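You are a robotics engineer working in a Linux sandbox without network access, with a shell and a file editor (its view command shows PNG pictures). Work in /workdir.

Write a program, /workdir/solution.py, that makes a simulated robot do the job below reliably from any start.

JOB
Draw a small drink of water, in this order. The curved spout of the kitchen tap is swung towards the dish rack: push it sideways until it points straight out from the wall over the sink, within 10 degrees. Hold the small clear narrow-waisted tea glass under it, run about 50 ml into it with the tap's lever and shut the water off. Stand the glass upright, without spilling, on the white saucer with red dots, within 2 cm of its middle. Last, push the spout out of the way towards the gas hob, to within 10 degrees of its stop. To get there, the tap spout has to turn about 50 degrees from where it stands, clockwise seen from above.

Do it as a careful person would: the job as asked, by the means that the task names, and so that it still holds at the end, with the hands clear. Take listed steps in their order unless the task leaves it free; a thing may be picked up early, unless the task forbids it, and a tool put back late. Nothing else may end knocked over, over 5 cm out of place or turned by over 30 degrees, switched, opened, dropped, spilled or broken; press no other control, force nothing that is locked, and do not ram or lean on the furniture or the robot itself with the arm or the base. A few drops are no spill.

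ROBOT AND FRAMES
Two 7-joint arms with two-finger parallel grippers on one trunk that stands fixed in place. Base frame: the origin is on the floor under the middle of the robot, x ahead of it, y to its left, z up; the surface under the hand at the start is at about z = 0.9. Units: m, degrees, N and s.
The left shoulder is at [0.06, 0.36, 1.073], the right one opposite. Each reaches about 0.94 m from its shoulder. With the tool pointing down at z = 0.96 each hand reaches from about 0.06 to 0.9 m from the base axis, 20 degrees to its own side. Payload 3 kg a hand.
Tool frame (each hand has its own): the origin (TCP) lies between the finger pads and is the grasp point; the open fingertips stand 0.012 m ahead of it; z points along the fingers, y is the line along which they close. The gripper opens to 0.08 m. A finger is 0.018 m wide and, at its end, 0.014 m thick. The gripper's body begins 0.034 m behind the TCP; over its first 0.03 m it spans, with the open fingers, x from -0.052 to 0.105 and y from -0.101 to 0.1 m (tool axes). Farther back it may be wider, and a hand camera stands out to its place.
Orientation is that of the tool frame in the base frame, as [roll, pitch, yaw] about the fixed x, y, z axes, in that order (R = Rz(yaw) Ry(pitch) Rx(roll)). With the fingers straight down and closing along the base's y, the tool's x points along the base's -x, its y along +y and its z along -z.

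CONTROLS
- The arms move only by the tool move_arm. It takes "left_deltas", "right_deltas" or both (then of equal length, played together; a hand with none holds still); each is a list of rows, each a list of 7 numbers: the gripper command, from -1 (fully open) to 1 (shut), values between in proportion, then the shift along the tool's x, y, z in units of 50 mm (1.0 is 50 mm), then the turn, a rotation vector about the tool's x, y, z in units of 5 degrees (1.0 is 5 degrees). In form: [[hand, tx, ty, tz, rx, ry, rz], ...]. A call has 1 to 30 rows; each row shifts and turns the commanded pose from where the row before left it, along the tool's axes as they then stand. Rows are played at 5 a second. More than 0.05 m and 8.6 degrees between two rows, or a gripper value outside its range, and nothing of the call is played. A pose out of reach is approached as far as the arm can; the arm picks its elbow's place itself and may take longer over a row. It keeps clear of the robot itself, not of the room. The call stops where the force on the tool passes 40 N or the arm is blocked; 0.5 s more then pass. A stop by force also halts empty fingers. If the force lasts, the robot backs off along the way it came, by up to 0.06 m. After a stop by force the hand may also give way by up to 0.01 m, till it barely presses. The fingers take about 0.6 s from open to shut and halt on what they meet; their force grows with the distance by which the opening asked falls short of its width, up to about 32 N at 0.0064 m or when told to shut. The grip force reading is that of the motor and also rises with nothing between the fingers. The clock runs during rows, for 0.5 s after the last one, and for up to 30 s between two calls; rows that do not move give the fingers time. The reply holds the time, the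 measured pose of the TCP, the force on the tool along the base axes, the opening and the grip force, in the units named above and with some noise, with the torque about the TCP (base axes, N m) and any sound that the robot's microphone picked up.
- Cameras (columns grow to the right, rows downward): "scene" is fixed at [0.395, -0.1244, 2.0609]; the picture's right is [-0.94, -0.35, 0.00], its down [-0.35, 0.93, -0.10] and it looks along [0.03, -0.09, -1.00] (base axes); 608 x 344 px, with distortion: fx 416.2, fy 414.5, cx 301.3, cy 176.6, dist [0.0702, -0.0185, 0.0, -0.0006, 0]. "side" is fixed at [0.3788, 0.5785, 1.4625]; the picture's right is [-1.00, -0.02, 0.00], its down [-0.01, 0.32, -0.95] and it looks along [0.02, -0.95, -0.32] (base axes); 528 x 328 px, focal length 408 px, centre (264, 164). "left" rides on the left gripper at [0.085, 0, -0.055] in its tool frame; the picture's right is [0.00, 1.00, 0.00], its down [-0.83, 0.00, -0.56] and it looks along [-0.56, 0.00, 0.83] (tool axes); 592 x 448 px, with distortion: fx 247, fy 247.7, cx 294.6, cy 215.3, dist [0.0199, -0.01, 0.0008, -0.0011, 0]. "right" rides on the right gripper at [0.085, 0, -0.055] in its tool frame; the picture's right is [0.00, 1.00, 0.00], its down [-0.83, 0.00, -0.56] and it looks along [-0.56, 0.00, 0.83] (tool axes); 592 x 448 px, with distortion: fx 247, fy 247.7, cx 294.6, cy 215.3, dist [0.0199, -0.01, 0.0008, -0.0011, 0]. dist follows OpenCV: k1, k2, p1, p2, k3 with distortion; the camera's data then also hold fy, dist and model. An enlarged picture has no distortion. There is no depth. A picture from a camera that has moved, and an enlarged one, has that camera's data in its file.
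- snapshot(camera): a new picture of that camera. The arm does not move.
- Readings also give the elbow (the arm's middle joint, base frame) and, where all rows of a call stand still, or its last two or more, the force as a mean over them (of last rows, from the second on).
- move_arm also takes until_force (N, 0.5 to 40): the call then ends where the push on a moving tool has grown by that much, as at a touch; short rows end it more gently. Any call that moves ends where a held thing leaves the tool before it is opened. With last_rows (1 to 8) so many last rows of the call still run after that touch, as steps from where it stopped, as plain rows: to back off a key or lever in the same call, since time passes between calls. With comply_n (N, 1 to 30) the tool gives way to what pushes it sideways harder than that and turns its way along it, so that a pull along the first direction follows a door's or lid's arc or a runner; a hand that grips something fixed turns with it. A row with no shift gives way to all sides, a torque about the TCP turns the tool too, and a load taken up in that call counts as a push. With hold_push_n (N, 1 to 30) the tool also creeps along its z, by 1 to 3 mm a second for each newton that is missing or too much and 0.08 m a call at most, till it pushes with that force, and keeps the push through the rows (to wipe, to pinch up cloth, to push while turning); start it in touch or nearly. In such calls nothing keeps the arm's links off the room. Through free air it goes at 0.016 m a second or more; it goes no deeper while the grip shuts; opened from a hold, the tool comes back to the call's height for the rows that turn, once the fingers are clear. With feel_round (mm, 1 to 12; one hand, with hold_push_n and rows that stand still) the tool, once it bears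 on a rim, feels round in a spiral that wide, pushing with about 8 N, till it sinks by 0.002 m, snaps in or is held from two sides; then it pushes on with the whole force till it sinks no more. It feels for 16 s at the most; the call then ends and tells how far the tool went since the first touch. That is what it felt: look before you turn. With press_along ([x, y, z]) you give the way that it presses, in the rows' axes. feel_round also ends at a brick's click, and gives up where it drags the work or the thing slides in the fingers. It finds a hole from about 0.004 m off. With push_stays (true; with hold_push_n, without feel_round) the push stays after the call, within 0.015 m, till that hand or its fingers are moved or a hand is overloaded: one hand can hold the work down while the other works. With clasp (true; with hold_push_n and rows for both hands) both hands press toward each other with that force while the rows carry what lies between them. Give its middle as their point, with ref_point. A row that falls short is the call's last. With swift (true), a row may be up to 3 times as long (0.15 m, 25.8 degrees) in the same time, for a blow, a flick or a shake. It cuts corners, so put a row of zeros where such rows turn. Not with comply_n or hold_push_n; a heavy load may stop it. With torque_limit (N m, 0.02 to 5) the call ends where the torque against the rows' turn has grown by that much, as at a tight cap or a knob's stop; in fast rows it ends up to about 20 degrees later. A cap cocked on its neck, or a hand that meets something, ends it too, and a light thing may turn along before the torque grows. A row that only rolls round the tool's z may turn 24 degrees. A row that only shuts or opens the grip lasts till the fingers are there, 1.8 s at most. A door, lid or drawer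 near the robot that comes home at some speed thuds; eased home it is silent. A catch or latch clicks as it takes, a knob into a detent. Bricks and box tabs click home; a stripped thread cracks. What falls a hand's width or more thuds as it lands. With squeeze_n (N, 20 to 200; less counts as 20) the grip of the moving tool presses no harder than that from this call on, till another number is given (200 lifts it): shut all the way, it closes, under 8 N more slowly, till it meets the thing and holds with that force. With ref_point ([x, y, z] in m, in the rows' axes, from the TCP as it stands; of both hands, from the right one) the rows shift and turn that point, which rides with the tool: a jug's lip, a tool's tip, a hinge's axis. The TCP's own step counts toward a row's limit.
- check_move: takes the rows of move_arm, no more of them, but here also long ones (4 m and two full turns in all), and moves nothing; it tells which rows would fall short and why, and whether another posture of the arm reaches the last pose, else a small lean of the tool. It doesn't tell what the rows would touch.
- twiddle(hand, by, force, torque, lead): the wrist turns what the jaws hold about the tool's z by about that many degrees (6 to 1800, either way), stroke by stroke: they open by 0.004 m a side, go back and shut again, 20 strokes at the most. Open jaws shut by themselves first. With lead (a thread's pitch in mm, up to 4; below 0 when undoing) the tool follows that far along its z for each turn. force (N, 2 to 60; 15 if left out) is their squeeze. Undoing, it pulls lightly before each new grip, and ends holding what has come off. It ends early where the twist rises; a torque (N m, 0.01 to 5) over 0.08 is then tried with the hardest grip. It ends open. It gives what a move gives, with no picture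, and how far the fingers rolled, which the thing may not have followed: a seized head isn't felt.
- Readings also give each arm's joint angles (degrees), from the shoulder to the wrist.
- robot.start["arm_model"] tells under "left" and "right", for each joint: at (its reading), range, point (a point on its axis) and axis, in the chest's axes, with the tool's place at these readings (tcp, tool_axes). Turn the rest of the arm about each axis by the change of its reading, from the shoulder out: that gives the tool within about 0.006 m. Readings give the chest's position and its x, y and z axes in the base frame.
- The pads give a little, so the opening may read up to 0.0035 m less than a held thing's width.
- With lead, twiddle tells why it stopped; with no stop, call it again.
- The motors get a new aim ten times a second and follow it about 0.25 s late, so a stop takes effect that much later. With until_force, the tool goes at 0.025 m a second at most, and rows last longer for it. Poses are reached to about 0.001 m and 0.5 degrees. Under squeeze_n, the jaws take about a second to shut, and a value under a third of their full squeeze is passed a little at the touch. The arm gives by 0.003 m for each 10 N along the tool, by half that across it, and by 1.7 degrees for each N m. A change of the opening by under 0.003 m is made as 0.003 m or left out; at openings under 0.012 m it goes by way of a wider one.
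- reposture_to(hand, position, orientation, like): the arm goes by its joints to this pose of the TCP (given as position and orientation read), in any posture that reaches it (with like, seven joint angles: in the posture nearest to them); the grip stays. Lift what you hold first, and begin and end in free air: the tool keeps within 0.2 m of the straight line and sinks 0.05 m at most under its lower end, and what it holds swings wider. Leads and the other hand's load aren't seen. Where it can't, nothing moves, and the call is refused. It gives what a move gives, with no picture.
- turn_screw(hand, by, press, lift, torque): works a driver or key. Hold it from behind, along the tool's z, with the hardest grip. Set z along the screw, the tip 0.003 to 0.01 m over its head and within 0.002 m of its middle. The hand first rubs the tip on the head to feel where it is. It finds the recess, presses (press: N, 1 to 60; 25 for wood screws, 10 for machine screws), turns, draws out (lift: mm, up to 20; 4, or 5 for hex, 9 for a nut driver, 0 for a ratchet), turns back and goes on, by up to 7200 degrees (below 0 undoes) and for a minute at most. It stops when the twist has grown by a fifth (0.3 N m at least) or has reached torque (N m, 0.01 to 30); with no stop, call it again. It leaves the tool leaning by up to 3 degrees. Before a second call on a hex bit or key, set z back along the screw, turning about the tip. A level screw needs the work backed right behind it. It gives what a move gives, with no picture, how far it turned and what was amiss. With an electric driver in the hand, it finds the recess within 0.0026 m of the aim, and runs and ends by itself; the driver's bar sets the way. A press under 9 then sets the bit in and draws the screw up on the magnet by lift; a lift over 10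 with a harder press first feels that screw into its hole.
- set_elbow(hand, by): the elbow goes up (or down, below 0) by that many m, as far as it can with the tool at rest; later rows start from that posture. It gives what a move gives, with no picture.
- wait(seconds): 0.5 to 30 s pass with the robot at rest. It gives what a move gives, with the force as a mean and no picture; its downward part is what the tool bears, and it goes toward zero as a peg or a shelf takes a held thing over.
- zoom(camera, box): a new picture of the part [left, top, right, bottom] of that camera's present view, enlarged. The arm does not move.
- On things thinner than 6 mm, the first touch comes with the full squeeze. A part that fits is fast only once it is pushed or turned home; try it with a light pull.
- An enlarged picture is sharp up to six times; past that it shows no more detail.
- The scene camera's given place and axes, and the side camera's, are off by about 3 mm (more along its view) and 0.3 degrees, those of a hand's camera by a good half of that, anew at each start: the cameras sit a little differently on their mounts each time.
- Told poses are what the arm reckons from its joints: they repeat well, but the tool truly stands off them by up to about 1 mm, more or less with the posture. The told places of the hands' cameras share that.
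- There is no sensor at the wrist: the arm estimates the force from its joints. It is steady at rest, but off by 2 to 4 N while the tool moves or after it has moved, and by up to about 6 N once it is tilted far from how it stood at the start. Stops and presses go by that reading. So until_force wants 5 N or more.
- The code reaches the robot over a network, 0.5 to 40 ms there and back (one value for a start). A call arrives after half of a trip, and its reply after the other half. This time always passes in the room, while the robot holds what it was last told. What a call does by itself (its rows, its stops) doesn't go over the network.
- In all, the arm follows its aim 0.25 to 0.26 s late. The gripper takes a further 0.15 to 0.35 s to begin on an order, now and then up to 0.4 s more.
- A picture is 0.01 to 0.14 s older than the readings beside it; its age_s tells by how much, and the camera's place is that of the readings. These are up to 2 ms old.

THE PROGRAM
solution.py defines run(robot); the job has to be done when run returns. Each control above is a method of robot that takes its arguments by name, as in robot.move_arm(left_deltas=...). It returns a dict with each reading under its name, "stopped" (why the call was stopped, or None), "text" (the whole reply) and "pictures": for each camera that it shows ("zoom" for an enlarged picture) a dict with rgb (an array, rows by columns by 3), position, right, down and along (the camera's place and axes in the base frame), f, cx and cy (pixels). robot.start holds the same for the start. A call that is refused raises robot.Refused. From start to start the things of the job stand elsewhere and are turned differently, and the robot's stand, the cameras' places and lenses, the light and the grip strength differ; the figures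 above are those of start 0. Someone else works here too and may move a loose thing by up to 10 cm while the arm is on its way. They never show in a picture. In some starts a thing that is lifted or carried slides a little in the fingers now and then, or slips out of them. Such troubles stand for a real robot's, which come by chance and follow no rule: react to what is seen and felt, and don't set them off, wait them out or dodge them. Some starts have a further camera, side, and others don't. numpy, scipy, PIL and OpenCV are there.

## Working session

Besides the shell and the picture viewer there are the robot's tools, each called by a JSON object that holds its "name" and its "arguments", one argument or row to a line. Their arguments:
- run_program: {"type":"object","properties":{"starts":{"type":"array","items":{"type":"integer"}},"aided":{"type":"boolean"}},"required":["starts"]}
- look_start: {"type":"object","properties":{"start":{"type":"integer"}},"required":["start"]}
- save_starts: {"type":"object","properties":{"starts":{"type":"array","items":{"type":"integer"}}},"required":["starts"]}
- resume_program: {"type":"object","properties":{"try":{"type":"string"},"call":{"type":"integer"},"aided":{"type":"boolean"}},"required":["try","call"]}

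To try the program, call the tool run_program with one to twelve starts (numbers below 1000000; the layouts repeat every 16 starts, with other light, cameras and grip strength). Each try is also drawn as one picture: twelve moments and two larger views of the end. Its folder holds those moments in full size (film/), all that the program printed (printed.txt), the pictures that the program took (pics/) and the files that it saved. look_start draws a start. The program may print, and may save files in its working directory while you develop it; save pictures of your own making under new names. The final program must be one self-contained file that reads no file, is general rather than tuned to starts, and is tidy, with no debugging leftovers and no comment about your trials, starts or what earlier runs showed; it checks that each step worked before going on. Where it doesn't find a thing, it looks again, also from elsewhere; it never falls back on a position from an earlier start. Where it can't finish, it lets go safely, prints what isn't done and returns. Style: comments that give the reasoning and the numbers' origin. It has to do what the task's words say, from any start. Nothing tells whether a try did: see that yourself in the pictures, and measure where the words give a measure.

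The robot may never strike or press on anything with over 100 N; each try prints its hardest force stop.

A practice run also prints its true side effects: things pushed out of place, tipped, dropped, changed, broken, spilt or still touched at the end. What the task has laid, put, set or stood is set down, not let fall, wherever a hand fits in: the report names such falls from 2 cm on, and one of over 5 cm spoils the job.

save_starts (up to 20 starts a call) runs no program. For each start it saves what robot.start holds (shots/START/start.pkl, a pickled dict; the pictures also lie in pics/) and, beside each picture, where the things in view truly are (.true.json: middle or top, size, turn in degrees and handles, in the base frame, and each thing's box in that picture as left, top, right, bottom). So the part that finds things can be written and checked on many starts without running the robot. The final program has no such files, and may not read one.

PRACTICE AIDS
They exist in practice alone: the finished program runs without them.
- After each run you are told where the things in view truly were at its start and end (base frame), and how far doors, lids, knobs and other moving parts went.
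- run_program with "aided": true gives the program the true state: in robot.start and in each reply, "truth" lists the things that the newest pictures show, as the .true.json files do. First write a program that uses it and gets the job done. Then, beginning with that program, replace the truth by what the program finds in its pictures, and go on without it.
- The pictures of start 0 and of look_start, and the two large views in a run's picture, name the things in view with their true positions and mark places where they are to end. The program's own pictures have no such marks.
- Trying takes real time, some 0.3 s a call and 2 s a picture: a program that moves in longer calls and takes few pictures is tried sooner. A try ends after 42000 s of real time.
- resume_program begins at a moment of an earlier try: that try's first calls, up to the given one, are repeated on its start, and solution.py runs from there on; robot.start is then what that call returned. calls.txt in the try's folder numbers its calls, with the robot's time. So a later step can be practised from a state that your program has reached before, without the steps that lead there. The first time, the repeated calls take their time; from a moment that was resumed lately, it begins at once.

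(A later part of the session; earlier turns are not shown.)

```bash
cd /workdir && ls && cat build.sh && wc -l src/*.py src_v2/*.py && md5sum final_v2.py solution.py && diff -r src src_v2 | head -400
```

```text
__pycache__
build.sh
dev.py
exp.py
exp2.py
fallen.py
final_v2.py
kin.py
lib0.py
mock.py
mont.py
pics
plan_dev.py
rec.py
runmock.py
runs
shots
sight.py
solution.py
src
src_v2
start0
t1.py
t10.py
t11.py
t12.py
t2.py
t20.py
t21.py
t22.py
t3.py
t30.py
t31.py
t32.py
t33.py
t34.py
t35.py
t35b.py
t36.py
t37.py
t38.py
t39.py
t4.py
t40.py
t5.py
t50.py
t51.py
t52.py
t53.py
t54.py
t55.py
t56.py
t57.py
t58.py
t59.py
t6.py
t60.py
t61.py
t62.py
t63.py
t64.py
t65.py
t66.py
t67.py
t7.py
t70.py
t71.py
t72.py
t73.py
t74.py
t75.py
t76.py
t8.py
t9.py
v
x_belief.py
x_fault.py
x_pour.py
x_resume.py
x_tip0.py
x_tip1.py
x_tip2.py
x_walk.py
x_zoom.py
#!/bin/bash
cd /workdir; cat src/a_head.py src/b_arm.py src/d_sight.py src/c_motion.py src/e_job.py > solution.py
if [ "$1" != final ]; then cat src/dbg.py $1 >> solution.py; fi
    72 src/a_head.py
   179 src/b_arm.py
   248 src/c_motion.py
   303 src/d_sight.py
    77 src/dbg.py
   573 src/e_job.py
    71 src_v2/a_head.py
   179 src_v2/b_arm.py
   248 src_v2/c_motion.py
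   258 src_v2/d_sight.py
    77 src_v2/dbg.py
   522 src_v2/e_job.py
  2807 total
f1848582f05617dd9d37de24816e50bb  final_v2.py
70ddc8ce761a487f19c9dd581608bbc2  solution.py
diff -r src/a_head.py src_v2/a_head.py
56d55
< LYING_Z = COUNTER_Z + 0.023  # its axis when it lies on its side, on belly and rim
diff -r src/d_sight.py src_v2/d_sight.py
202,246d201
< def lying_outline(picture, waists, axis, margin=0.0):
<     """The way round the glass lying at each of some places, as the camera sees it and widened by a
<     margin: a flank, the rim's outer half, the other flank and the foot's outer half."""
<     view = waists - picture.place
<     across = np.cross(axis, view)
<     across /= np.linalg.norm(across, axis=1, keepdims=True)
<     onward = np.cross(axis, across) * np.sign(view @ axis)[:, None]  # shows as farther along the axis
<     heights, half = np.linspace(0, RIM_H, 14), circle(12)[1:6, :2]
<     flank = np.c_[heights, np.interp(heights, GLASS_HEIGHTS, GLASS_RADII) + margin, np.zeros(14)]
<     shape = np.vstack([flank, np.c_[[RIM_H + margin] * 5, RIM_R * half],
<                        flank[::-1] * [1, -1, 1], np.c_[[-margin] * 5, -GLASS_RADII[0] * half]])
<     frames = np.stack([np.broadcast_to(axis, view.shape), across, onward], 1)
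<     return waists[:, None] + (shape - [WAIST_H, 0, 0]) @ frames
< 
< 
< def find_fallen(picture, near, within):
<     """The waist's middle and the axis of the glass where it lies on its side; None if unseen.
<     Edges are to run along its outline, with few just outside, and its rim's top is to be golden."""
<     # An edge points at twice its angle, so that a line's two sides add up; all that stand out of
<     # the grain count alike.
<     down, right = np.gradient(cv2.GaussianBlur(np.log(picture.grey), (0, 0), 0.8))
<     edges = np.dstack([right ** 2 - down ** 2, 2 * right * down])
<     edges /= np.linalg.norm(edges, axis=2, keepdims=True) + 0.008 ** 2
<     lines = np.clip(gold_lines(picture) / 0.03 - 1, 0, 1)
<     pixels_per_m = picture.lens[0, 0] / (picture.place[2] - near[2])
<     waist, yaw = near, 0
<     for half, step, turns in ((within, 0.004, range(0, 360, 10)), (0.005, 0.0015, range(-8, 9, 2))):
<         waists, scores = level_grid(waist, half, step, near[2]).reshape(-1, 3), []
<         soft = cv2.GaussianBlur(edges, (0, 0), 0.5 * step * pixels_per_m)
<         busy = np.linalg.norm(soft, axis=2)
<         gold = cv2.dilate(lines, np.ones([int(0.004 * pixels_per_m) | 1] * 2))
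<         for axis, side, _ in (turn(UP, yaw + angle).T for angle in turns):
<             outline = lying_outline(picture, waists, axis)
<             along = np.angle(np.gradient(picture.project(outline) @ [1, 1j], axis=1))
<             on = -(picture.sample(soft, outline) @ [1, 1j] * np.exp(-2j * along)).real
<             off = picture.sample(busy, lying_outline(picture, waists, axis, 0.008), 1.0)
<             top = (RIM_H - WAIST_H) * axis + RIM_R * circle(12)[:7] @ [side, UP, axis]
<             scores.append((on - off / 2).mean(1) * picture.sample(gold, waists[:, None] + top).mean(1))
<         best_turn, best_place = np.unravel_index(np.argmax(scores), np.shape(scores))
<         if np.max(scores) < 0.04:  # the counter's edges and the rack reach 0.03
<             return None
<         waist, yaw = waists[best_place], yaw + turns[best_turn]
<     return waist, turn(UP, yaw)[:, 0]
< 
< 
diff -r src/e_job.py src_v2/e_job.py
247,294d246
<     def side_grips(self, waist, axis):
<         """Grips across the lying glass, with the camera at either end: 0.01 above the waist, and
<         4 mm short of the axis so that the rim clears the palm. They lean towards the rim, so that
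<         the hand comes from a little above once the glass is upright."""
<         x, y, _ = -axis @ self.kitchen.axes
<         heading = np.degrees(np.arctan2(y, x))
<         return [backed((waist + 0.01 * axis, self.kitchen.tool(heading, dip) @ turn(UP, roll)), 0.004)
<                 for roll in (0, 180) for dip in (70, 78)]
< 
<     def stand_glass_up(self):
<         """Take the fallen glass from above, turn it upright and stand it on the counter."""
<         kitchen, right, seen = self.kitchen, self.right, None
<         self.saucer = self.survey(find_saucer, DOTS_Z, "the saucer")
<         for attempt in range(4):
<             waist, axis = seen or self.survey(find_fallen, LYING_Z, "the glass", first=attempt)
<             right.grip(OPEN)
<             above, grip = right.travel([[raised(g, 0.1), g] for g in self.side_grips(waist, axis)])
<             seen = find_fallen(self.body.look(right), waist, 0.05)
<             if seen is None or np.linalg.norm(seen[0] - waist) > 0.005 or seen[1] @ axis < 0.99:
<                 continue
<             if not right.glide(grip, speed=0.04, until_force=10) and self.close_on_glass(right):
<                 break
<             right.move(above, speed=0.08)
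<             seen = None
<         else:
<             raise Failed("the fallen glass can't be gripped")
<         self.holder, self.filled = right, False
<         self.note_glass(waist + (RIM_H - WAIST_H) * axis, axis)
<         right.move(above, speed=0.06)
<         # A camera that ends up under the hand needs a spot where it can hang in the sink.
<         edge = SINK_XY + (SINK_R + 0.035) * circle(12)[7:10, :2]
<         spots = [self.first_place, *(kitchen.at(x, y, COUNTER_Z) for x, y in edge)]
<         right.travel([[self.holding_at(spot + (RIM_H + h) * UP, heading) for h in (0.14, 0.002)]
<                       for spot in spots if self.off_saucer(spot) > SAUCER_R + RIM_R
<                       for heading in range(0, 360, 30)])
<         self.touch_down()
<         self.release()
< 
<     def pick_again(self):
<         """After a slip: if there is no rim to be gripped, the glass may lie on its side."""
<         try:
<             self.pick_glass()
<         except Failed:
<             if self.holder:
<                 raise
<             self.stand_glass_up()
<             self.pick_glass()
< 
519c471
<         """Fetch, fill and serve the glass. If it slips out on the counter, take it up again."""
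---
>         """Fetch, fill and serve the glass. If it slips out and still stands, take it up again."""
522,525c474
<                 if attempt == 0:
<                     self.pick_glass()
<                 else:
<                     self.pick_again()
---
>                 self.pick_glass()
```

```bash
cd /workdir && cat src/a_head.py && cat src/e_job.py
```

```text
"""Draw 50 ml of water at the kitchen tap and serve it on the saucer.

The tap's lever is on the right, beyond the left arm's reach, and so are the glass and the saucer.
So the right hand swings the spout, fetches the glass by its rim and passes it to the left hand,
which holds it by the waist under the spout while the right works the lever. Then the right takes
it back, stands it on the saucer and swings the spout away.

Everything is found with the hand cameras. Lengths are in m and angles in degrees.
"""
from itertools import product

import cv2
import numpy as np
from scipy.optimize import least_squares
from scipy.spatial import KDTree
from scipy.spatial.transform import Rotation
from scipy.stats import theilslopes

UP = np.array([0.0, 0.0, 1.0])
OPEN = 0.08

# The kitchen's fittings, measured in pictures. Its frame has the origin on the floor under the
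# spout's pivot, x towards the wall and y towards the hob. Where it lies is found anew each time.
COUNTER_Z, FRONT_X = 0.9, -0.5
SINK_XY, SINK_R, SINK_Z = np.array([-0.2355, -0.029]), 0.183, 0.891  # its visible, rounded edge
FURNITURE = np.array([  # boxes: x from, x to, y from, y to, z from, z to
    [-2.00, -0.50, -2.000, -0.385, 0.000, 0.900],    # side counter
    [0.070, 0.500, -2.000, 2.000, 0.000, 3.000],     # back wall
    [-0.26, 0.100, -2.000, -0.084, 1.385, 3.000],    # wall cupboard, with handles
    [-2.00, 0.100, -2.000, -0.640, 1.385, 3.000],    # side cupboards
    [-2.00, 0.100, -2.000, -0.800, 0.900, 1.385],    # side shelf
    [-0.22, 0.060, -0.800, -0.370, 0.900, 1.025],    # dish rack
    [-0.20, -0.08, -0.530, -0.390, 0.900, 1.110],    # its spoons
    [-0.41, -0.25, -0.830, -0.670, 0.900, 1.020],    # bowls
    [-0.75, -0.50, -0.850, -0.650, 0.900, 1.030],    # tall glasses
    [-0.165, -0.075, -0.345, -0.255, 0.900, 1.000],  # jar
    [-0.03, 0.060, -0.300, -0.100, 0.900, 0.955],    # caddy
    [-0.03, 0.045, -0.185, -0.125, 0.900, 1.075],    # soap pump
    [-0.07, 0.050, 0.200, 0.320, 0.900, 1.150],      # flower pot
    [-0.47, -0.29, 0.220, 0.440, 0.900, 0.955],      # cloth
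    [-0.50, 0.050, 0.440, 2.000, 0.900, 0.980],      # hob
    [-0.50, 0.050, 0.520, 2.000, 0.900, 1.150],      # its pots
    [-0.25, 0.100, 0.520, 2.000, 1.150, 3.000],      # the open window sash above them
    [-0.50, 0.100, 0.780, 2.000, 1.150, 3.000],
])
WORKTOP = np.array([-0.60, -0.18, -0.65, -0.15, 0.900, 0.990])  # where glass and saucer may be
SLEEVE = np.array([(0.177, 1.065), (0.167, 1.125)])  # the spout's mint sleeve: reach and z of its ends
SLEEVE_R, OUTLET_REACH, OUTLET_Z = 0.014, 0.183, 1.047
SPOUT_STOP = -35                       # on the hob's side; 0 is straight out
LEVER_HINGE = (-0.012, -0.066, 0.960)  # the lever lifts about y
LEVER_GRIP = (-0.085, -0.073, 0.972)   # 14 mm in from its tip

# The glass's outline (heights over its foot, and radii): foot, belly, waist and gilt rim.
GLASS_HEIGHTS, GLASS_RADII = (0.0, 0.022, 0.050, 0.086), (0.0178, 0.0238, 0.0187, 0.0262)
WAIST_H, RIM_H, RIM_R, GLASS_WALL = GLASS_HEIGHTS[2], GLASS_HEIGHTS[3], GLASS_RADII[3], 0.002
LYING_Z = COUNTER_Z + 0.023  # its axis when it lies on its side, on belly and rim
EMPTY_LEVEL, DRINK_ML = 0.011, 50  # the water starts on top of the thick foot
GAUGE = 0.85  # measured by volume, the glass holds this share of what its outline suggests
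LEVELS = np.arange(0.008, 0.072, 0.0005)  # the heights at which the water is looked for
DOTS_R, DOTS_Z, SAUCER_R = 0.0412, 0.912, 0.05  # the saucer's ring of dots, and its edge


class Failed(Exception):
    """A step can't be done; the text says why."""


class NoWay(Failed):
    """No posture gets there clear of the room; nothing has moved."""


class Dropped(Failed):
    """The glass has left the hand."""


# ---------------------------------------------------------------- the job

class Lever:
    """The tap's lever in an arm's grip; its angles count from where it is shut."""

    PRESS = -2.5  # asked for past its stop: 3 mm at the grip, by which the arm gives under 10 N

    def __init__(self, arm, kitchen):
        self.arm, self.hinge, self.axis = arm, kitchen.at(*LEVER_HINGE), kitchen.axes[:, 1]
        self.shut, self.asked = arm.pose, 0.0
        # A finger that meets the rod first may lift it a little, so press till it gives no more.
        for attempt in range(3):
            self.turn(self.PRESS)
            given = -self.angle()
            self.shut, self.asked = arm.pose, 0.0
            if given < 0.7:
                break

    def angle(self):
        spoke = np.cross(self.axis, self.shut[0] - self.hinge)
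        return np.degrees((self.arm.pose[0] - self.shut[0]) @ spoke / (spoke @ spoke))

    def turn(self, angle, delay=0.0):
        """Go round the hinge in rows of 8 degrees at most, after a delay in s."""
        angles = np.linspace(self.asked, angle, int(abs(angle - self.asked) / 8) + 2)
        poses = [(self.hinge + swing @ (self.shut[0] - self.hinge), swing @ self.shut[1])
                 for swing in (turn(self.axis, a) for a in angles)]
        self.asked = angle
        self.arm.play(poses[:1] * max(round(5 * delay), 0) + poses[1:])

    def lift(self, angle):
        """The arm gives under a stiff lever, so ask for more till it is really there."""
        for attempt in range(4):
            self.turn(self.asked + angle - self.angle())
            if self.angle() > angle - 1:
                return


class Job:
    # The hands meet over the sink, 0.12 m in front of the spout, low enough to go on under it.
    MEETING = (-0.305, -0.05, 0.95 + RIM_H)
    LEFT_TOOL = (-95, 10)  # from the hob's side; its camera hangs in the sink, under the glass
    RIGHT_HEADING = 85     # facing the left hand
    DIPS = (80, 74)        # of the right hand: steep, yet its camera still looks into the rim
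    RIM_GRIP = 0.008       # the right hand's TCP under the rim
    SPACING = 0.029        # between the two TCPs: half a finger, a fingertip and 5 mm to spare
    SQUEEZE = 30           # N, about all that the jaws have
    # From 0.3 m over these points the right camera sees all of the worktop between sink and rack.
    LOOKOUTS = ((-0.45, -0.40), (-0.36, -0.36), (-0.54, -0.48), (-0.40, -0.52), (-0.46, -0.22))

    def __init__(self, robot):
        self.body = Body(robot)
        self.left, self.right = self.body.left, self.body.right
        self.kitchen = None
        self.holder = None  # the arm that holds the glass
        self.held = None    # the rim's middle and the glass's axis, in that arm's tool frame
        self.saucer = None
        self.first_place = None  # where the glass stood, which is free now
        self.filled = False
        # The cameras sit a few millimetres off their told places; the rim shows by how much.
        self.height_error = None       # of the right camera
        self.left_error = np.zeros(3)  # of the left camera against the right one

    # ------------------------------------------------------------ finding

    def find_kitchen(self):
        """Find the sink and the spout; if they aren't in view, turn the right hand to look round."""
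        pictures = [Picture(self.body.robot.start["pictures"][side]) for side in ("left", "right")]
        place, rot = self.right.pose
        for yaw in (35, -35, None):
            sink, kitchen_yaw = find_sink(pictures), find_yaw(pictures)
            if sink is not None and kitchen_yaw is not None:
                kitchen = Kitchen(sink - turn(UP, kitchen_yaw)[:2, :2] @ SINK_XY, kitchen_yaw)
                # The sleeve shows on its circle only if the frame is right, so this checks both.
                angles = [a for a in (find_spout(p, kitchen) for p in pictures) if a is not None]
                if angles:
                    kitchen.spout_angle = np.median(angles)
                    self.kitchen = self.body.kitchen = kitchen
                    return
            if yaw is not None:
                back = place - [0.08, 0, 0]  # the wall cupboard may be close ahead
                self.right.move((back, rot), (back, turn(UP, yaw) @ rot))
                pictures += [self.body.look(self.right), self.body.look(self.left)]
        raise Failed("the sink and the tap are not to be seen")

    def see_spout(self):
        """Measure the spout's angle from where the right hand is, or else from above the sink."""
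        kitchen = self.kitchen
        angle = find_spout(self.body.look(self.right), kitchen)
        if angle is None:
            self.right.travel([[(kitchen.at(-0.38, y, 1.2), kitchen.tool(0, 70))]
                               for y in (-0.1, -0.2)])
            angle = find_spout(self.body.look(self.right), kitchen)
        if angle is None:
            raise Failed("the spout is not to be seen")
        kitchen.spout_angle = angle
        return angle

    def survey(self, find, z, name, first=0):
        """Look over the worktop from one place after another till find sees its thing."""
        kitchen = self.kitchen
        for x, y in np.roll(self.LOOKOUTS, -first, axis=0):
            try:
                self.right.travel([[(kitchen.at(x, y, 1.19), kitchen.tool(heading, 90))]
                                   for heading in (0, 20, -20)])
            except NoWay:
                continue
            found = find(self.body.look(self.right), kitchen.at(-0.42, -0.42, z), 0.32)
            if found is not None:
                return found
        raise Failed(f"{name} is not to be seen")

    def see_glass(self, near, within=0.03, times=None):
        """The rim's middle and the glass's axis, seen from close by or enlarged; or None."""
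        body = self.body
        picture = body.look_closer(self.right, near, times) if times else body.look(self.right)
        picture.place -= (self.height_error or 0) * UP
        rim = find_rim(picture, near, within)
        guesses = [near, near - 0.015 * UP]  # what slides in the fingers sinks
        return fit_rim(picture, guesses if rim is None else [rim, *guesses])

    def see_saucer(self):
        """Look for the saucer round its last place, and note where it is. Returns the success."""
        seen = find_saucer(self.body.look(self.right), self.saucer, 0.15)
        if seen is not None:
            self.saucer = seen
        return seen is not None

    # ------------------------------------------------------------ the glass in a hand

    def note_glass(self, rim, axis):
        place, rot = self.holder.pose
        self.held = rot.T @ (rim - place), rot.T @ axis

    def glass(self):
        place, rot = self.holder.pose
        return place + rot @ self.held[0], rot @ self.held[1]

    def holding_at(self, rim, heading):
        """The holder's pose that has the glass upright with its rim at a point."""
        offset, axis = self.held
        nominal = self.kitchen.tool(heading, 90 if self.holder is self.right else 0)
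        rot = Rotation.align_vectors([UP, nominal[:, 1]], [axis, [0, 1, 0]], [np.inf, 1])[0].as_matrix()
        return rim - rot @ offset, rot

    def rim_grip(self, rim, heading, dip):
        return rim - self.RIM_GRIP * UP, self.kitchen.tool(heading, dip)

    def check_hold(self):
        """See how the glass sits in the hand now, for it may have slid."""
        seen = self.see_glass(self.glass()[0])
        if seen is not None:
            self.note_glass(*seen)

    def close_on_glass(self, arm):
        """Shut a hand on the glass, which is 0.037 to 0.054 wide; open it again if it isn't there."""
        arm.has_glass = 0.033 < arm.grip(0, squeeze_n=self.SQUEEZE) < 0.058
        if not arm.has_glass:
            arm.grip(OPEN)
        return arm.has_glass

    def take_by_rim(self, rim, way):
        """From above the glass, go down round its rim and grip. The rim is looked at anew before
        each stage, in case the glass was moved. Returns the rim as last seen, and the success."""
        right, rot = self.right, way[0][1]
        right.grip(OPEN)
        for height in (0.03, 0.0, None):  # at 0.03 the fingertips are just above the rim
            seen = self.see_glass(rim, 0.12 if height else 0.03)
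            if seen is None or np.linalg.norm(seen[0] - rim) > (0.02 if height else 0.006):
                break
            rim, axis = seen
            if height == 0 and self.height_error is None:
                # This is the first close look, and the glass still stands on the counter.
                self.height_error = np.clip(rim[2] - COUNTER_Z - RIM_H, -0.008, 0.008)
                rim = rim - self.height_error * UP
            if height is None:
                if self.close_on_glass(right):
                    self.holder = right
                    self.note_glass(rim, axis)
                    return rim, True
            else:
                place = rim - self.RIM_GRIP * UP
                if self.holder is self.left:
                    place[2] = max(place[2], self.left.pose[0][2] + self.SPACING)
                if right.glide((place + height * UP, rot), speed=0.05, until_force=12):
                    break
        right.move((np.r_[right.aim[0][:2], way[0][0][2]], rot), speed=0.08)
        return None if seen is None else seen[0], False

    # ------------------------------------------------------------ steps

    def park_left(self):
        kitchen = self.kitchen
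        self.left.travel([[(kitchen.at(x, 0.27, 1.14), kitchen.tool(heading, 30))]
                          for x in (-0.32, -0.38) for heading in (-95, -70)])

    def swing_spout(self, goal):
        """Cage the sleeve between the open fingers and walk it round the pivot, so that one
        finger pushes it sideways. The hand dips, to keep its body under the arch."""
        kitchen, right = self.kitchen, self.right
        for attempt in range(4):
            start = kitchen.spout_angle
            if abs(start - goal) < 3:
                return
            # Jaws 0.05 apart leave the sleeve 0.011 of play, which is 3.7 degrees at its reach.
            end = goal + np.sign(goal - start) * 3.7
            shares = np.linspace(0, 1, int(abs(end - start) / 2.5) + 2)
            angles = np.r_[start + shares * (end - start), goal]
            ways = []
            for skew, dip in ((25, 28), (10, 28), (25, 38), (10, 38), (35, 38)):
                # Left of the sink the hand stays turned to the right shoulder, by that skew.
                arc = [(kitchen.on_spout(a, 0.171, 1.11),
                        kitchen.tool(a + skew * np.clip(1 - a / 50, 0, 1), dip)) for a in angles]
                ways.append([backed(arc[0], 0.06), *arc, backed(arc[-1], 0.07)])
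            right.grip(0.05)
            way = right.travel(ways, "spout")
            if abs(self.see_spout() - start) > 2.5 or np.linalg.norm(right.aim[0] - way[0][0]) > 0.001:
                continue
            if not right.glide(way[1], speed=0.06, until_force=15):
                right.play(way[2:-1])
            right.move(backed(right.aim, 0.07), speed=0.1)
            self.see_spout()
        if abs(kitchen.spout_angle - goal) > 6:
< truncated lines 298-329 >
...right and stand it on the counter."""
        kitchen, right, seen = self.kitchen, self.right, None
        self.saucer = self.survey(find_saucer, DOTS_Z, "the saucer")
        for attempt in range(4):
            waist, axis = seen or self.survey(find_fallen, LYING_Z, "the glass", first=attempt)
            right.grip(OPEN)
            above, grip = right.travel([[raised(g, 0.1), g] for g in self.side_grips(waist, axis)])
            seen = find_fallen(self.body.look(right), waist, 0.05)
            if seen is None or np.linalg.norm(seen[0] - waist) > 0.005 or seen[1] @ axis < 0.99:
                continue
            if not right.glide(grip, speed=0.04, until_force=10) and self.close_on_glass(right):
                break
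            right.move(above, speed=0.08)
            seen = None
        else:
            raise Failed("the fallen glass can't be gripped")
        self.holder, self.filled = right, False
        self.note_glass(waist + (RIM_H - WAIST_H) * axis, axis)
        right.move(above, speed=0.06)
        # A camera that ends up under the hand needs a spot where it can hang in the sink.
        edge = SINK_XY + (SINK_R + 0.035) * circle(12)[7:10, :2]
        spots = [self.first_place, *(kitchen.at(x, y, COUNTER_Z) for x, y in edge)]
        right.travel([[self.holding_at(spot + (RIM_H + h) * UP, heading) for h in (0.14, 0.002)]
                      for spot in spots if self.off_saucer(spot) > SAUCER_R + RIM_R
                      for heading in range(0, 360, 30)])
        self.touch_down()
        self.release()

    def pick_again(self):
        """After a slip: if there is no rim to be gripped, the glass may lie on its side."""
        try:
            self.pick_glass()
        except Failed:
            if self.holder:
                raise
            self.stand_glass_up()
            self.pick_glass()

    def pass_to_left(self):
        kitchen, left, right = self.kitchen, self.left, self.right
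        meeting, rot = kitchen.at(*self.MEETING), kitchen.tool(*self.LEFT_TOOL)
        right.move(self.holding_at(meeting, self.RIGHT_HEADING), speed=0.12)
        self.check_hold()
        right.move(self.holding_at(meeting, self.RIGHT_HEADING), speed=0.05)
        waist = (meeting - (RIM_H - WAIST_H) * UP, rot)
        left.grip(OPEN)
        filling = (self.under_spout() - (RIM_H - WAIST_H) * UP, rot)
        left.travel([[backed(waist, 0.1), waist, filling]], "handover")
        for attempt in range(3):
            self.check_hold()
            rim, axis = self.glass()
            depth = max(RIM_H - WAIST_H, rim[2] - right.pose[0][2] + self.SPACING) + 0.002 * attempt
            waist = (rim - depth * axis, rot)
            left.move(backed(waist, 0.04), speed=0.08)  # any closer, the hand hides the rim
            seen = find_rim(self.body.look(left), rim, 0.012)
            if seen is not None:
                self.left_error = seen - rim
            if not left.glide(waist, speed=0.03, until_force=10) and self.close_on_glass(left):
                break
            left.move(backed(left.aim, 0.05), speed=0.05)
        else:
            raise Failed("the left hand can't grip the glass")
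        self.holder = left
        self.note_glass(rim, axis)
        right.grip(OPEN)
        right.move(raised(right.aim, 0.06), speed=0.08)
        self.check_hold()
        right.move((right.aim[0] + kitchen.axes @ [-0.03, -0.05, 0.03], right.aim[1]))

    def under_spout(self):
        """The rim's place for filling: 25 mm under the outlet, too close for splashes."""
        return self.kitchen.on_spout(self.kitchen.spout_angle, OUTLET_REACH, OUTLET_Z - 0.025)

    def carry_left(self, rim):
        """The left hand takes the glass there over the sink; it changes height clear of the spout."""
        here, (place, rot) = self.left.aim[0], self.holding_at(rim, self.LEFT_TOOL[0])
        corner = np.r_[here[:2], place[2]] if place[2] < here[2] else np.r_[place[:2], here[2]]
        self.left.move((corner, rot), (place, rot), speed=0.06)

    def hold_under_spout(self):
        """The level is read against the glass's place in the hand, so the right hand watches from
        0.11 m off whether it has slid on the way. From there the gilding is 2 pixels wide and its
        far half fades out; enlarged three times, it gives the rim to 3 mm and 1 degree."""
        rim, ways = self.under_spout(), []
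        for heading in (50, 65, 35):
            ahead = self.kitchen.tool(heading, 0)[:, 2]
            ways.append([(rim - 0.11 * ahead + 0.12 * UP, self.kitchen.tool(heading, 55))])
        self.right.travel(ways)
        for attempt in range(3):
            self.carry_left(rim)
            (known, known_axis), seen = self.glass(), self.see_glass(rim, times=3)
            if seen is None or (abs(seen[0][2] - known[2]) < 0.004
                                and np.linalg.norm(seen[0] - known) < 0.008
                                and seen[1] @ known_axis > np.cos(np.radians(4))):
                return
            self.note_glass(*seen)

    def fill_glass(self):
        kitchen, right = self.kitchen, self.right
        self.hold_under_spout()
        # The hand comes from above and the rack's side, clear of the glass and the soap pump.
        pinch = (kitchen.at(*LEVER_GRIP), turn(kitchen.axes[:, 0], 30) @ kitchen.tool(0, 70))
        right.grip(0.04)
        right.travel([[backed(pinch, 0.06), pinch]])
        try:
            right.move(pinch, speed=0.05)
            # The tool gives way while the jaws shut, so that it centres itself on the rod.
            if not 0.009 < right.grip(0, squeeze_n=self.SQUEEZE, comply_n=5) < 0.02:
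                raise Failed("the lever is not between the fingers")
            right.aim = right.pose
            lever = Lever(right, kitchen)
            try:
                self.run_water(lever)
            finally:
                self.shut_water(lever)
        finally:
            right.grip(0.04)
            right.move(backed(right.aim, 0.06), speed=0.08)
            right.retrace()

    def view_water(self):
        rim, axis = self.glass()
        return unroll_glass(self.body.look(self.left), rim + self.left_error, axis)

    def run_water(self, lever):
        """Lift the lever to a trickle and watch the level. Half a newton of water is lost in the
        joints' friction, so it can't be weighed."""
        # The tap begins to run at about 2 degrees and gains some 2 ml/s with each further one.
        # Even if the water went unseen, 3 s at each of these angles wouldn't fill the glass.
        for angle in (4.5, 6, 7.5):
            lever.lift(angle)
            before, times, amounts = self.view_water(), [], []
            for second in range(40):
                now = self.body.call("wait", seconds=0.5)["t"]
                after = self.view_water()
                level, before = rising_level(before, after), after
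                if level is not None:
                    times.append(now)
                    amounts.append(millilitres(level))
                if len(amounts) < 3:
                    if second > len(amounts):
                        break
                    continue
                # A line through the readings by medians isn't misled by a splash.
                flow, offset = theilslopes(amounts, times, method="joint")[:2]
                missing = DRINK_ML - (offset + flow * now)
                if missing < 2 * max(flow, 0):
                    # Hold on for what is missing; shutting takes 0.5 s from the call.
                    lever.turn(-1, delay=missing / max(flow, 0.1) - 0.5)
                    self.filled = True
                    return
                if len(amounts) >= 6 and flow < 1.2:
                    break
        raise Failed("no water is seen to rise in the glass")

    def shut_water(self, lever):
        """Press the lever home, a little further each time, till it is there and the water rests."""
        for share in (1, 1.5, 2, 3):
            lever.turn(share * lever.PRESS)
            if lever.angle() < 0.6:
                self.body.call("wait", seconds=1)
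                before = self.view_water()
                self.body.call("wait", seconds=0.5)
                if rising_level(before, self.view_water()) is None:
                    return
        raise Failed("the water still seems to run")

    def pass_to_right(self):
        kitchen, left, right = self.kitchen, self.left, self.right
        self.saucer = self.survey(find_saucer, DOTS_Z, "the saucer")
        rim = kitchen.at(*self.MEETING)
        self.carry_left(rim)
        for attempt in range(3):
            ways = []
            for dip in self.DIPS:
                grip = self.rim_grip(rim, self.RIGHT_HEADING, dip)
                for heading in (60, 30, 90, 0, 120, 150, 180):
                    served = self.rim_grip(self.saucer + (RIM_H + 0.005) * UP, heading, dip)
                    ways.append([raised(grip, 0.06), grip, raised(served, 0.045), served])
            seen, taken = self.take_by_rim(rim, right.travel(ways, "handover"))
            if taken:
                left.grip(OPEN)
                left.move(backed(left.aim, 0.1), speed=0.08)
                self.check_hold()
                return
            rim = rim if seen is None else seen
        raise Failed("the right hand can't take the glass back")

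    def carry_over(self, spot, height):
        """Carry the glass upright by rows till its foot is that high over a spot on the counter."""
        rim = spot + RIM_H * UP
        way = self.right.choose([[self.holding_at(rim + h * UP, heading) for h in (height, 0.005)]
                                 for heading in (60, 30, 90, 0, 120, -30, 150, 180)])
        if way is None:
            raise NoWay("the right arm finds no clear way with the glass")
        self.right.move(way[0], speed=0.1, spin=25)
        self.check_hold()

    def touch_down(self):
        """Lower the glass till it stands: the last 15 mm at 8 mm/s, so that the stop is gentle."""
        arm = self.holder
        height = self.glass()[0][2] - RIM_H - COUNTER_Z
        arm.glide(raised(arm.aim, 0.02 - height), speed=0.04, until_force=8)
        height = self.glass()[0][2] - RIM_H - COUNTER_Z
        depths = np.arange(0.0016, height + 0.008, 0.0016)
        arm.play([raised(arm.aim, -depth) for depth in depths], until_force=6)

    def release(self):
        """Open the hand round the standing glass and draw it away; returns the rim's place."""
        arm, rim = self.holder, self.glass()[0]
        arm.grip(OPEN)
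        self.holder = None
        arm.move(raised(arm.aim, 0.06) if arm is self.right else backed(arm.aim, 0.07), speed=0.06)
        return rim

    def hover_over_saucer(self):
        """Bring the glass over the saucer, which may have been moved since it was last seen."""
        for shift in ((0, 0), (-0.04, -0.08), (-0.08, 0.02), (0.05, -0.07), (0, 0.08)):
            try:
                self.carry_over(self.saucer + self.kitchen.axes[:, :2] @ shift, 0.05)
            except NoWay:
                continue
            if self.see_saucer():
                break
        else:
            raise Failed("the saucer is not to be seen")
        for attempt in range(3):
            if self.off_saucer(self.glass()[0]) < 0.002:
                return
            self.carry_over(self.saucer, 0.04)
            self.see_saucer()

    def off_saucer(self, rim):
        return np.linalg.norm((rim - self.saucer)[:2])

    def serve(self):
        """Stand the glass on the saucer. 12 mm off the middle leave room for the eye's error."""
        for attempt in range(5):
            self.hover_over_saucer()
            self.touch_down()
            if not self.see_saucer() and attempt == 0 or self.off_saucer(self.glass()[0]) > 0.01:
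                self.right.move(raised(self.right.aim, 0.045), speed=0.05)
                continue
            seen = self.see_glass(self.release(), 0.06)
            if seen is None or seen[1][2] < np.cos(np.radians(15)):
                raise Failed("the glass doesn't stand upright")
            if (self.see_saucer() or attempt > 0) and self.off_saucer(seen[0]) < 0.012:
                return
            self.pick_glass(seen[0])
        raise Failed("the glass doesn't come to stand in the saucer's middle")

    def centre_spout(self):
        self.park_left()
        self.swing_spout(0)

    def clear_spout(self):
        """Aim just short of the stop, by what the eye may err, so as not to bear on it."""
        self.park_left()
        self.swing_spout(SPOUT_STOP + 1.5)
        self.right.draw_back()

    def draw_drink(self):
        """Fetch, fill and serve the glass. If it slips out on the counter, take it up again."""
        for attempt in range(3):
            try:
                if attempt == 0:
                    self.pick_glass()
                else:
                    self.pick_again()
                if not self.filled:
                    self.pass_to_left()
                    self.fill_glass()
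                    self.pass_to_right()
                self.serve()
                return
            except Dropped as trouble:
                print(f"Trouble: {trouble}; looking for it.")
                self.release()
                self.park_left()
        raise Failed("the glass keeps slipping out")

    def let_go(self):
        """After a failure: stand a glass that is still held on the counter, and open the hands."""
        kitchen, left, right = self.kitchen, self.left, self.right
        if self.holder is right:
            left.grip(OPEN)
            right.glide(raised(right.aim, 0.03), speed=0.05, until_force=12)
            self.carry_over(self.first_place, 0.04)
        elif self.holder is left:
            # Just past the sink's edge, so that the camera still hangs in the sink.
            right.grip(OPEN)
            right.travel([[(kitchen.at(-0.45, -0.45, 1.19), kitchen.tool(0, 90))]], "handover")
            self.carry_left(kitchen.at(*self.MEETING))
            self.carry_left(kitchen.at(-0.3, -0.235, COUNTER_Z + RIM_H + 0.03))
        if self.holder:
            self.touch_down()
            self.release()


def run(robot):
    job = Job(robot)
    steps = [("find the tap", job.find_kitchen),
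             ("swing the spout over the sink", job.centre_spout),
             ("fill the glass and stand it on the saucer", job.draw_drink),
             ("push the spout towards the hob", job.clear_spout)]
    for index, (_, step) in enumerate(steps):
        try:
            step()
        except (Failed, robot.Refused) as trouble:
            print(f"Not done: {'; '.join(name for name, _ in steps[index:])}. Reason: {trouble}.")
            break
    try:
        job.let_go()
    except Dropped as trouble:
        print(f"Not set down: {trouble}.")
    except (Failed, robot.Refused) as trouble:
        print(f"The glass is still in the hand, as it would fall if let go: {trouble}.")
```

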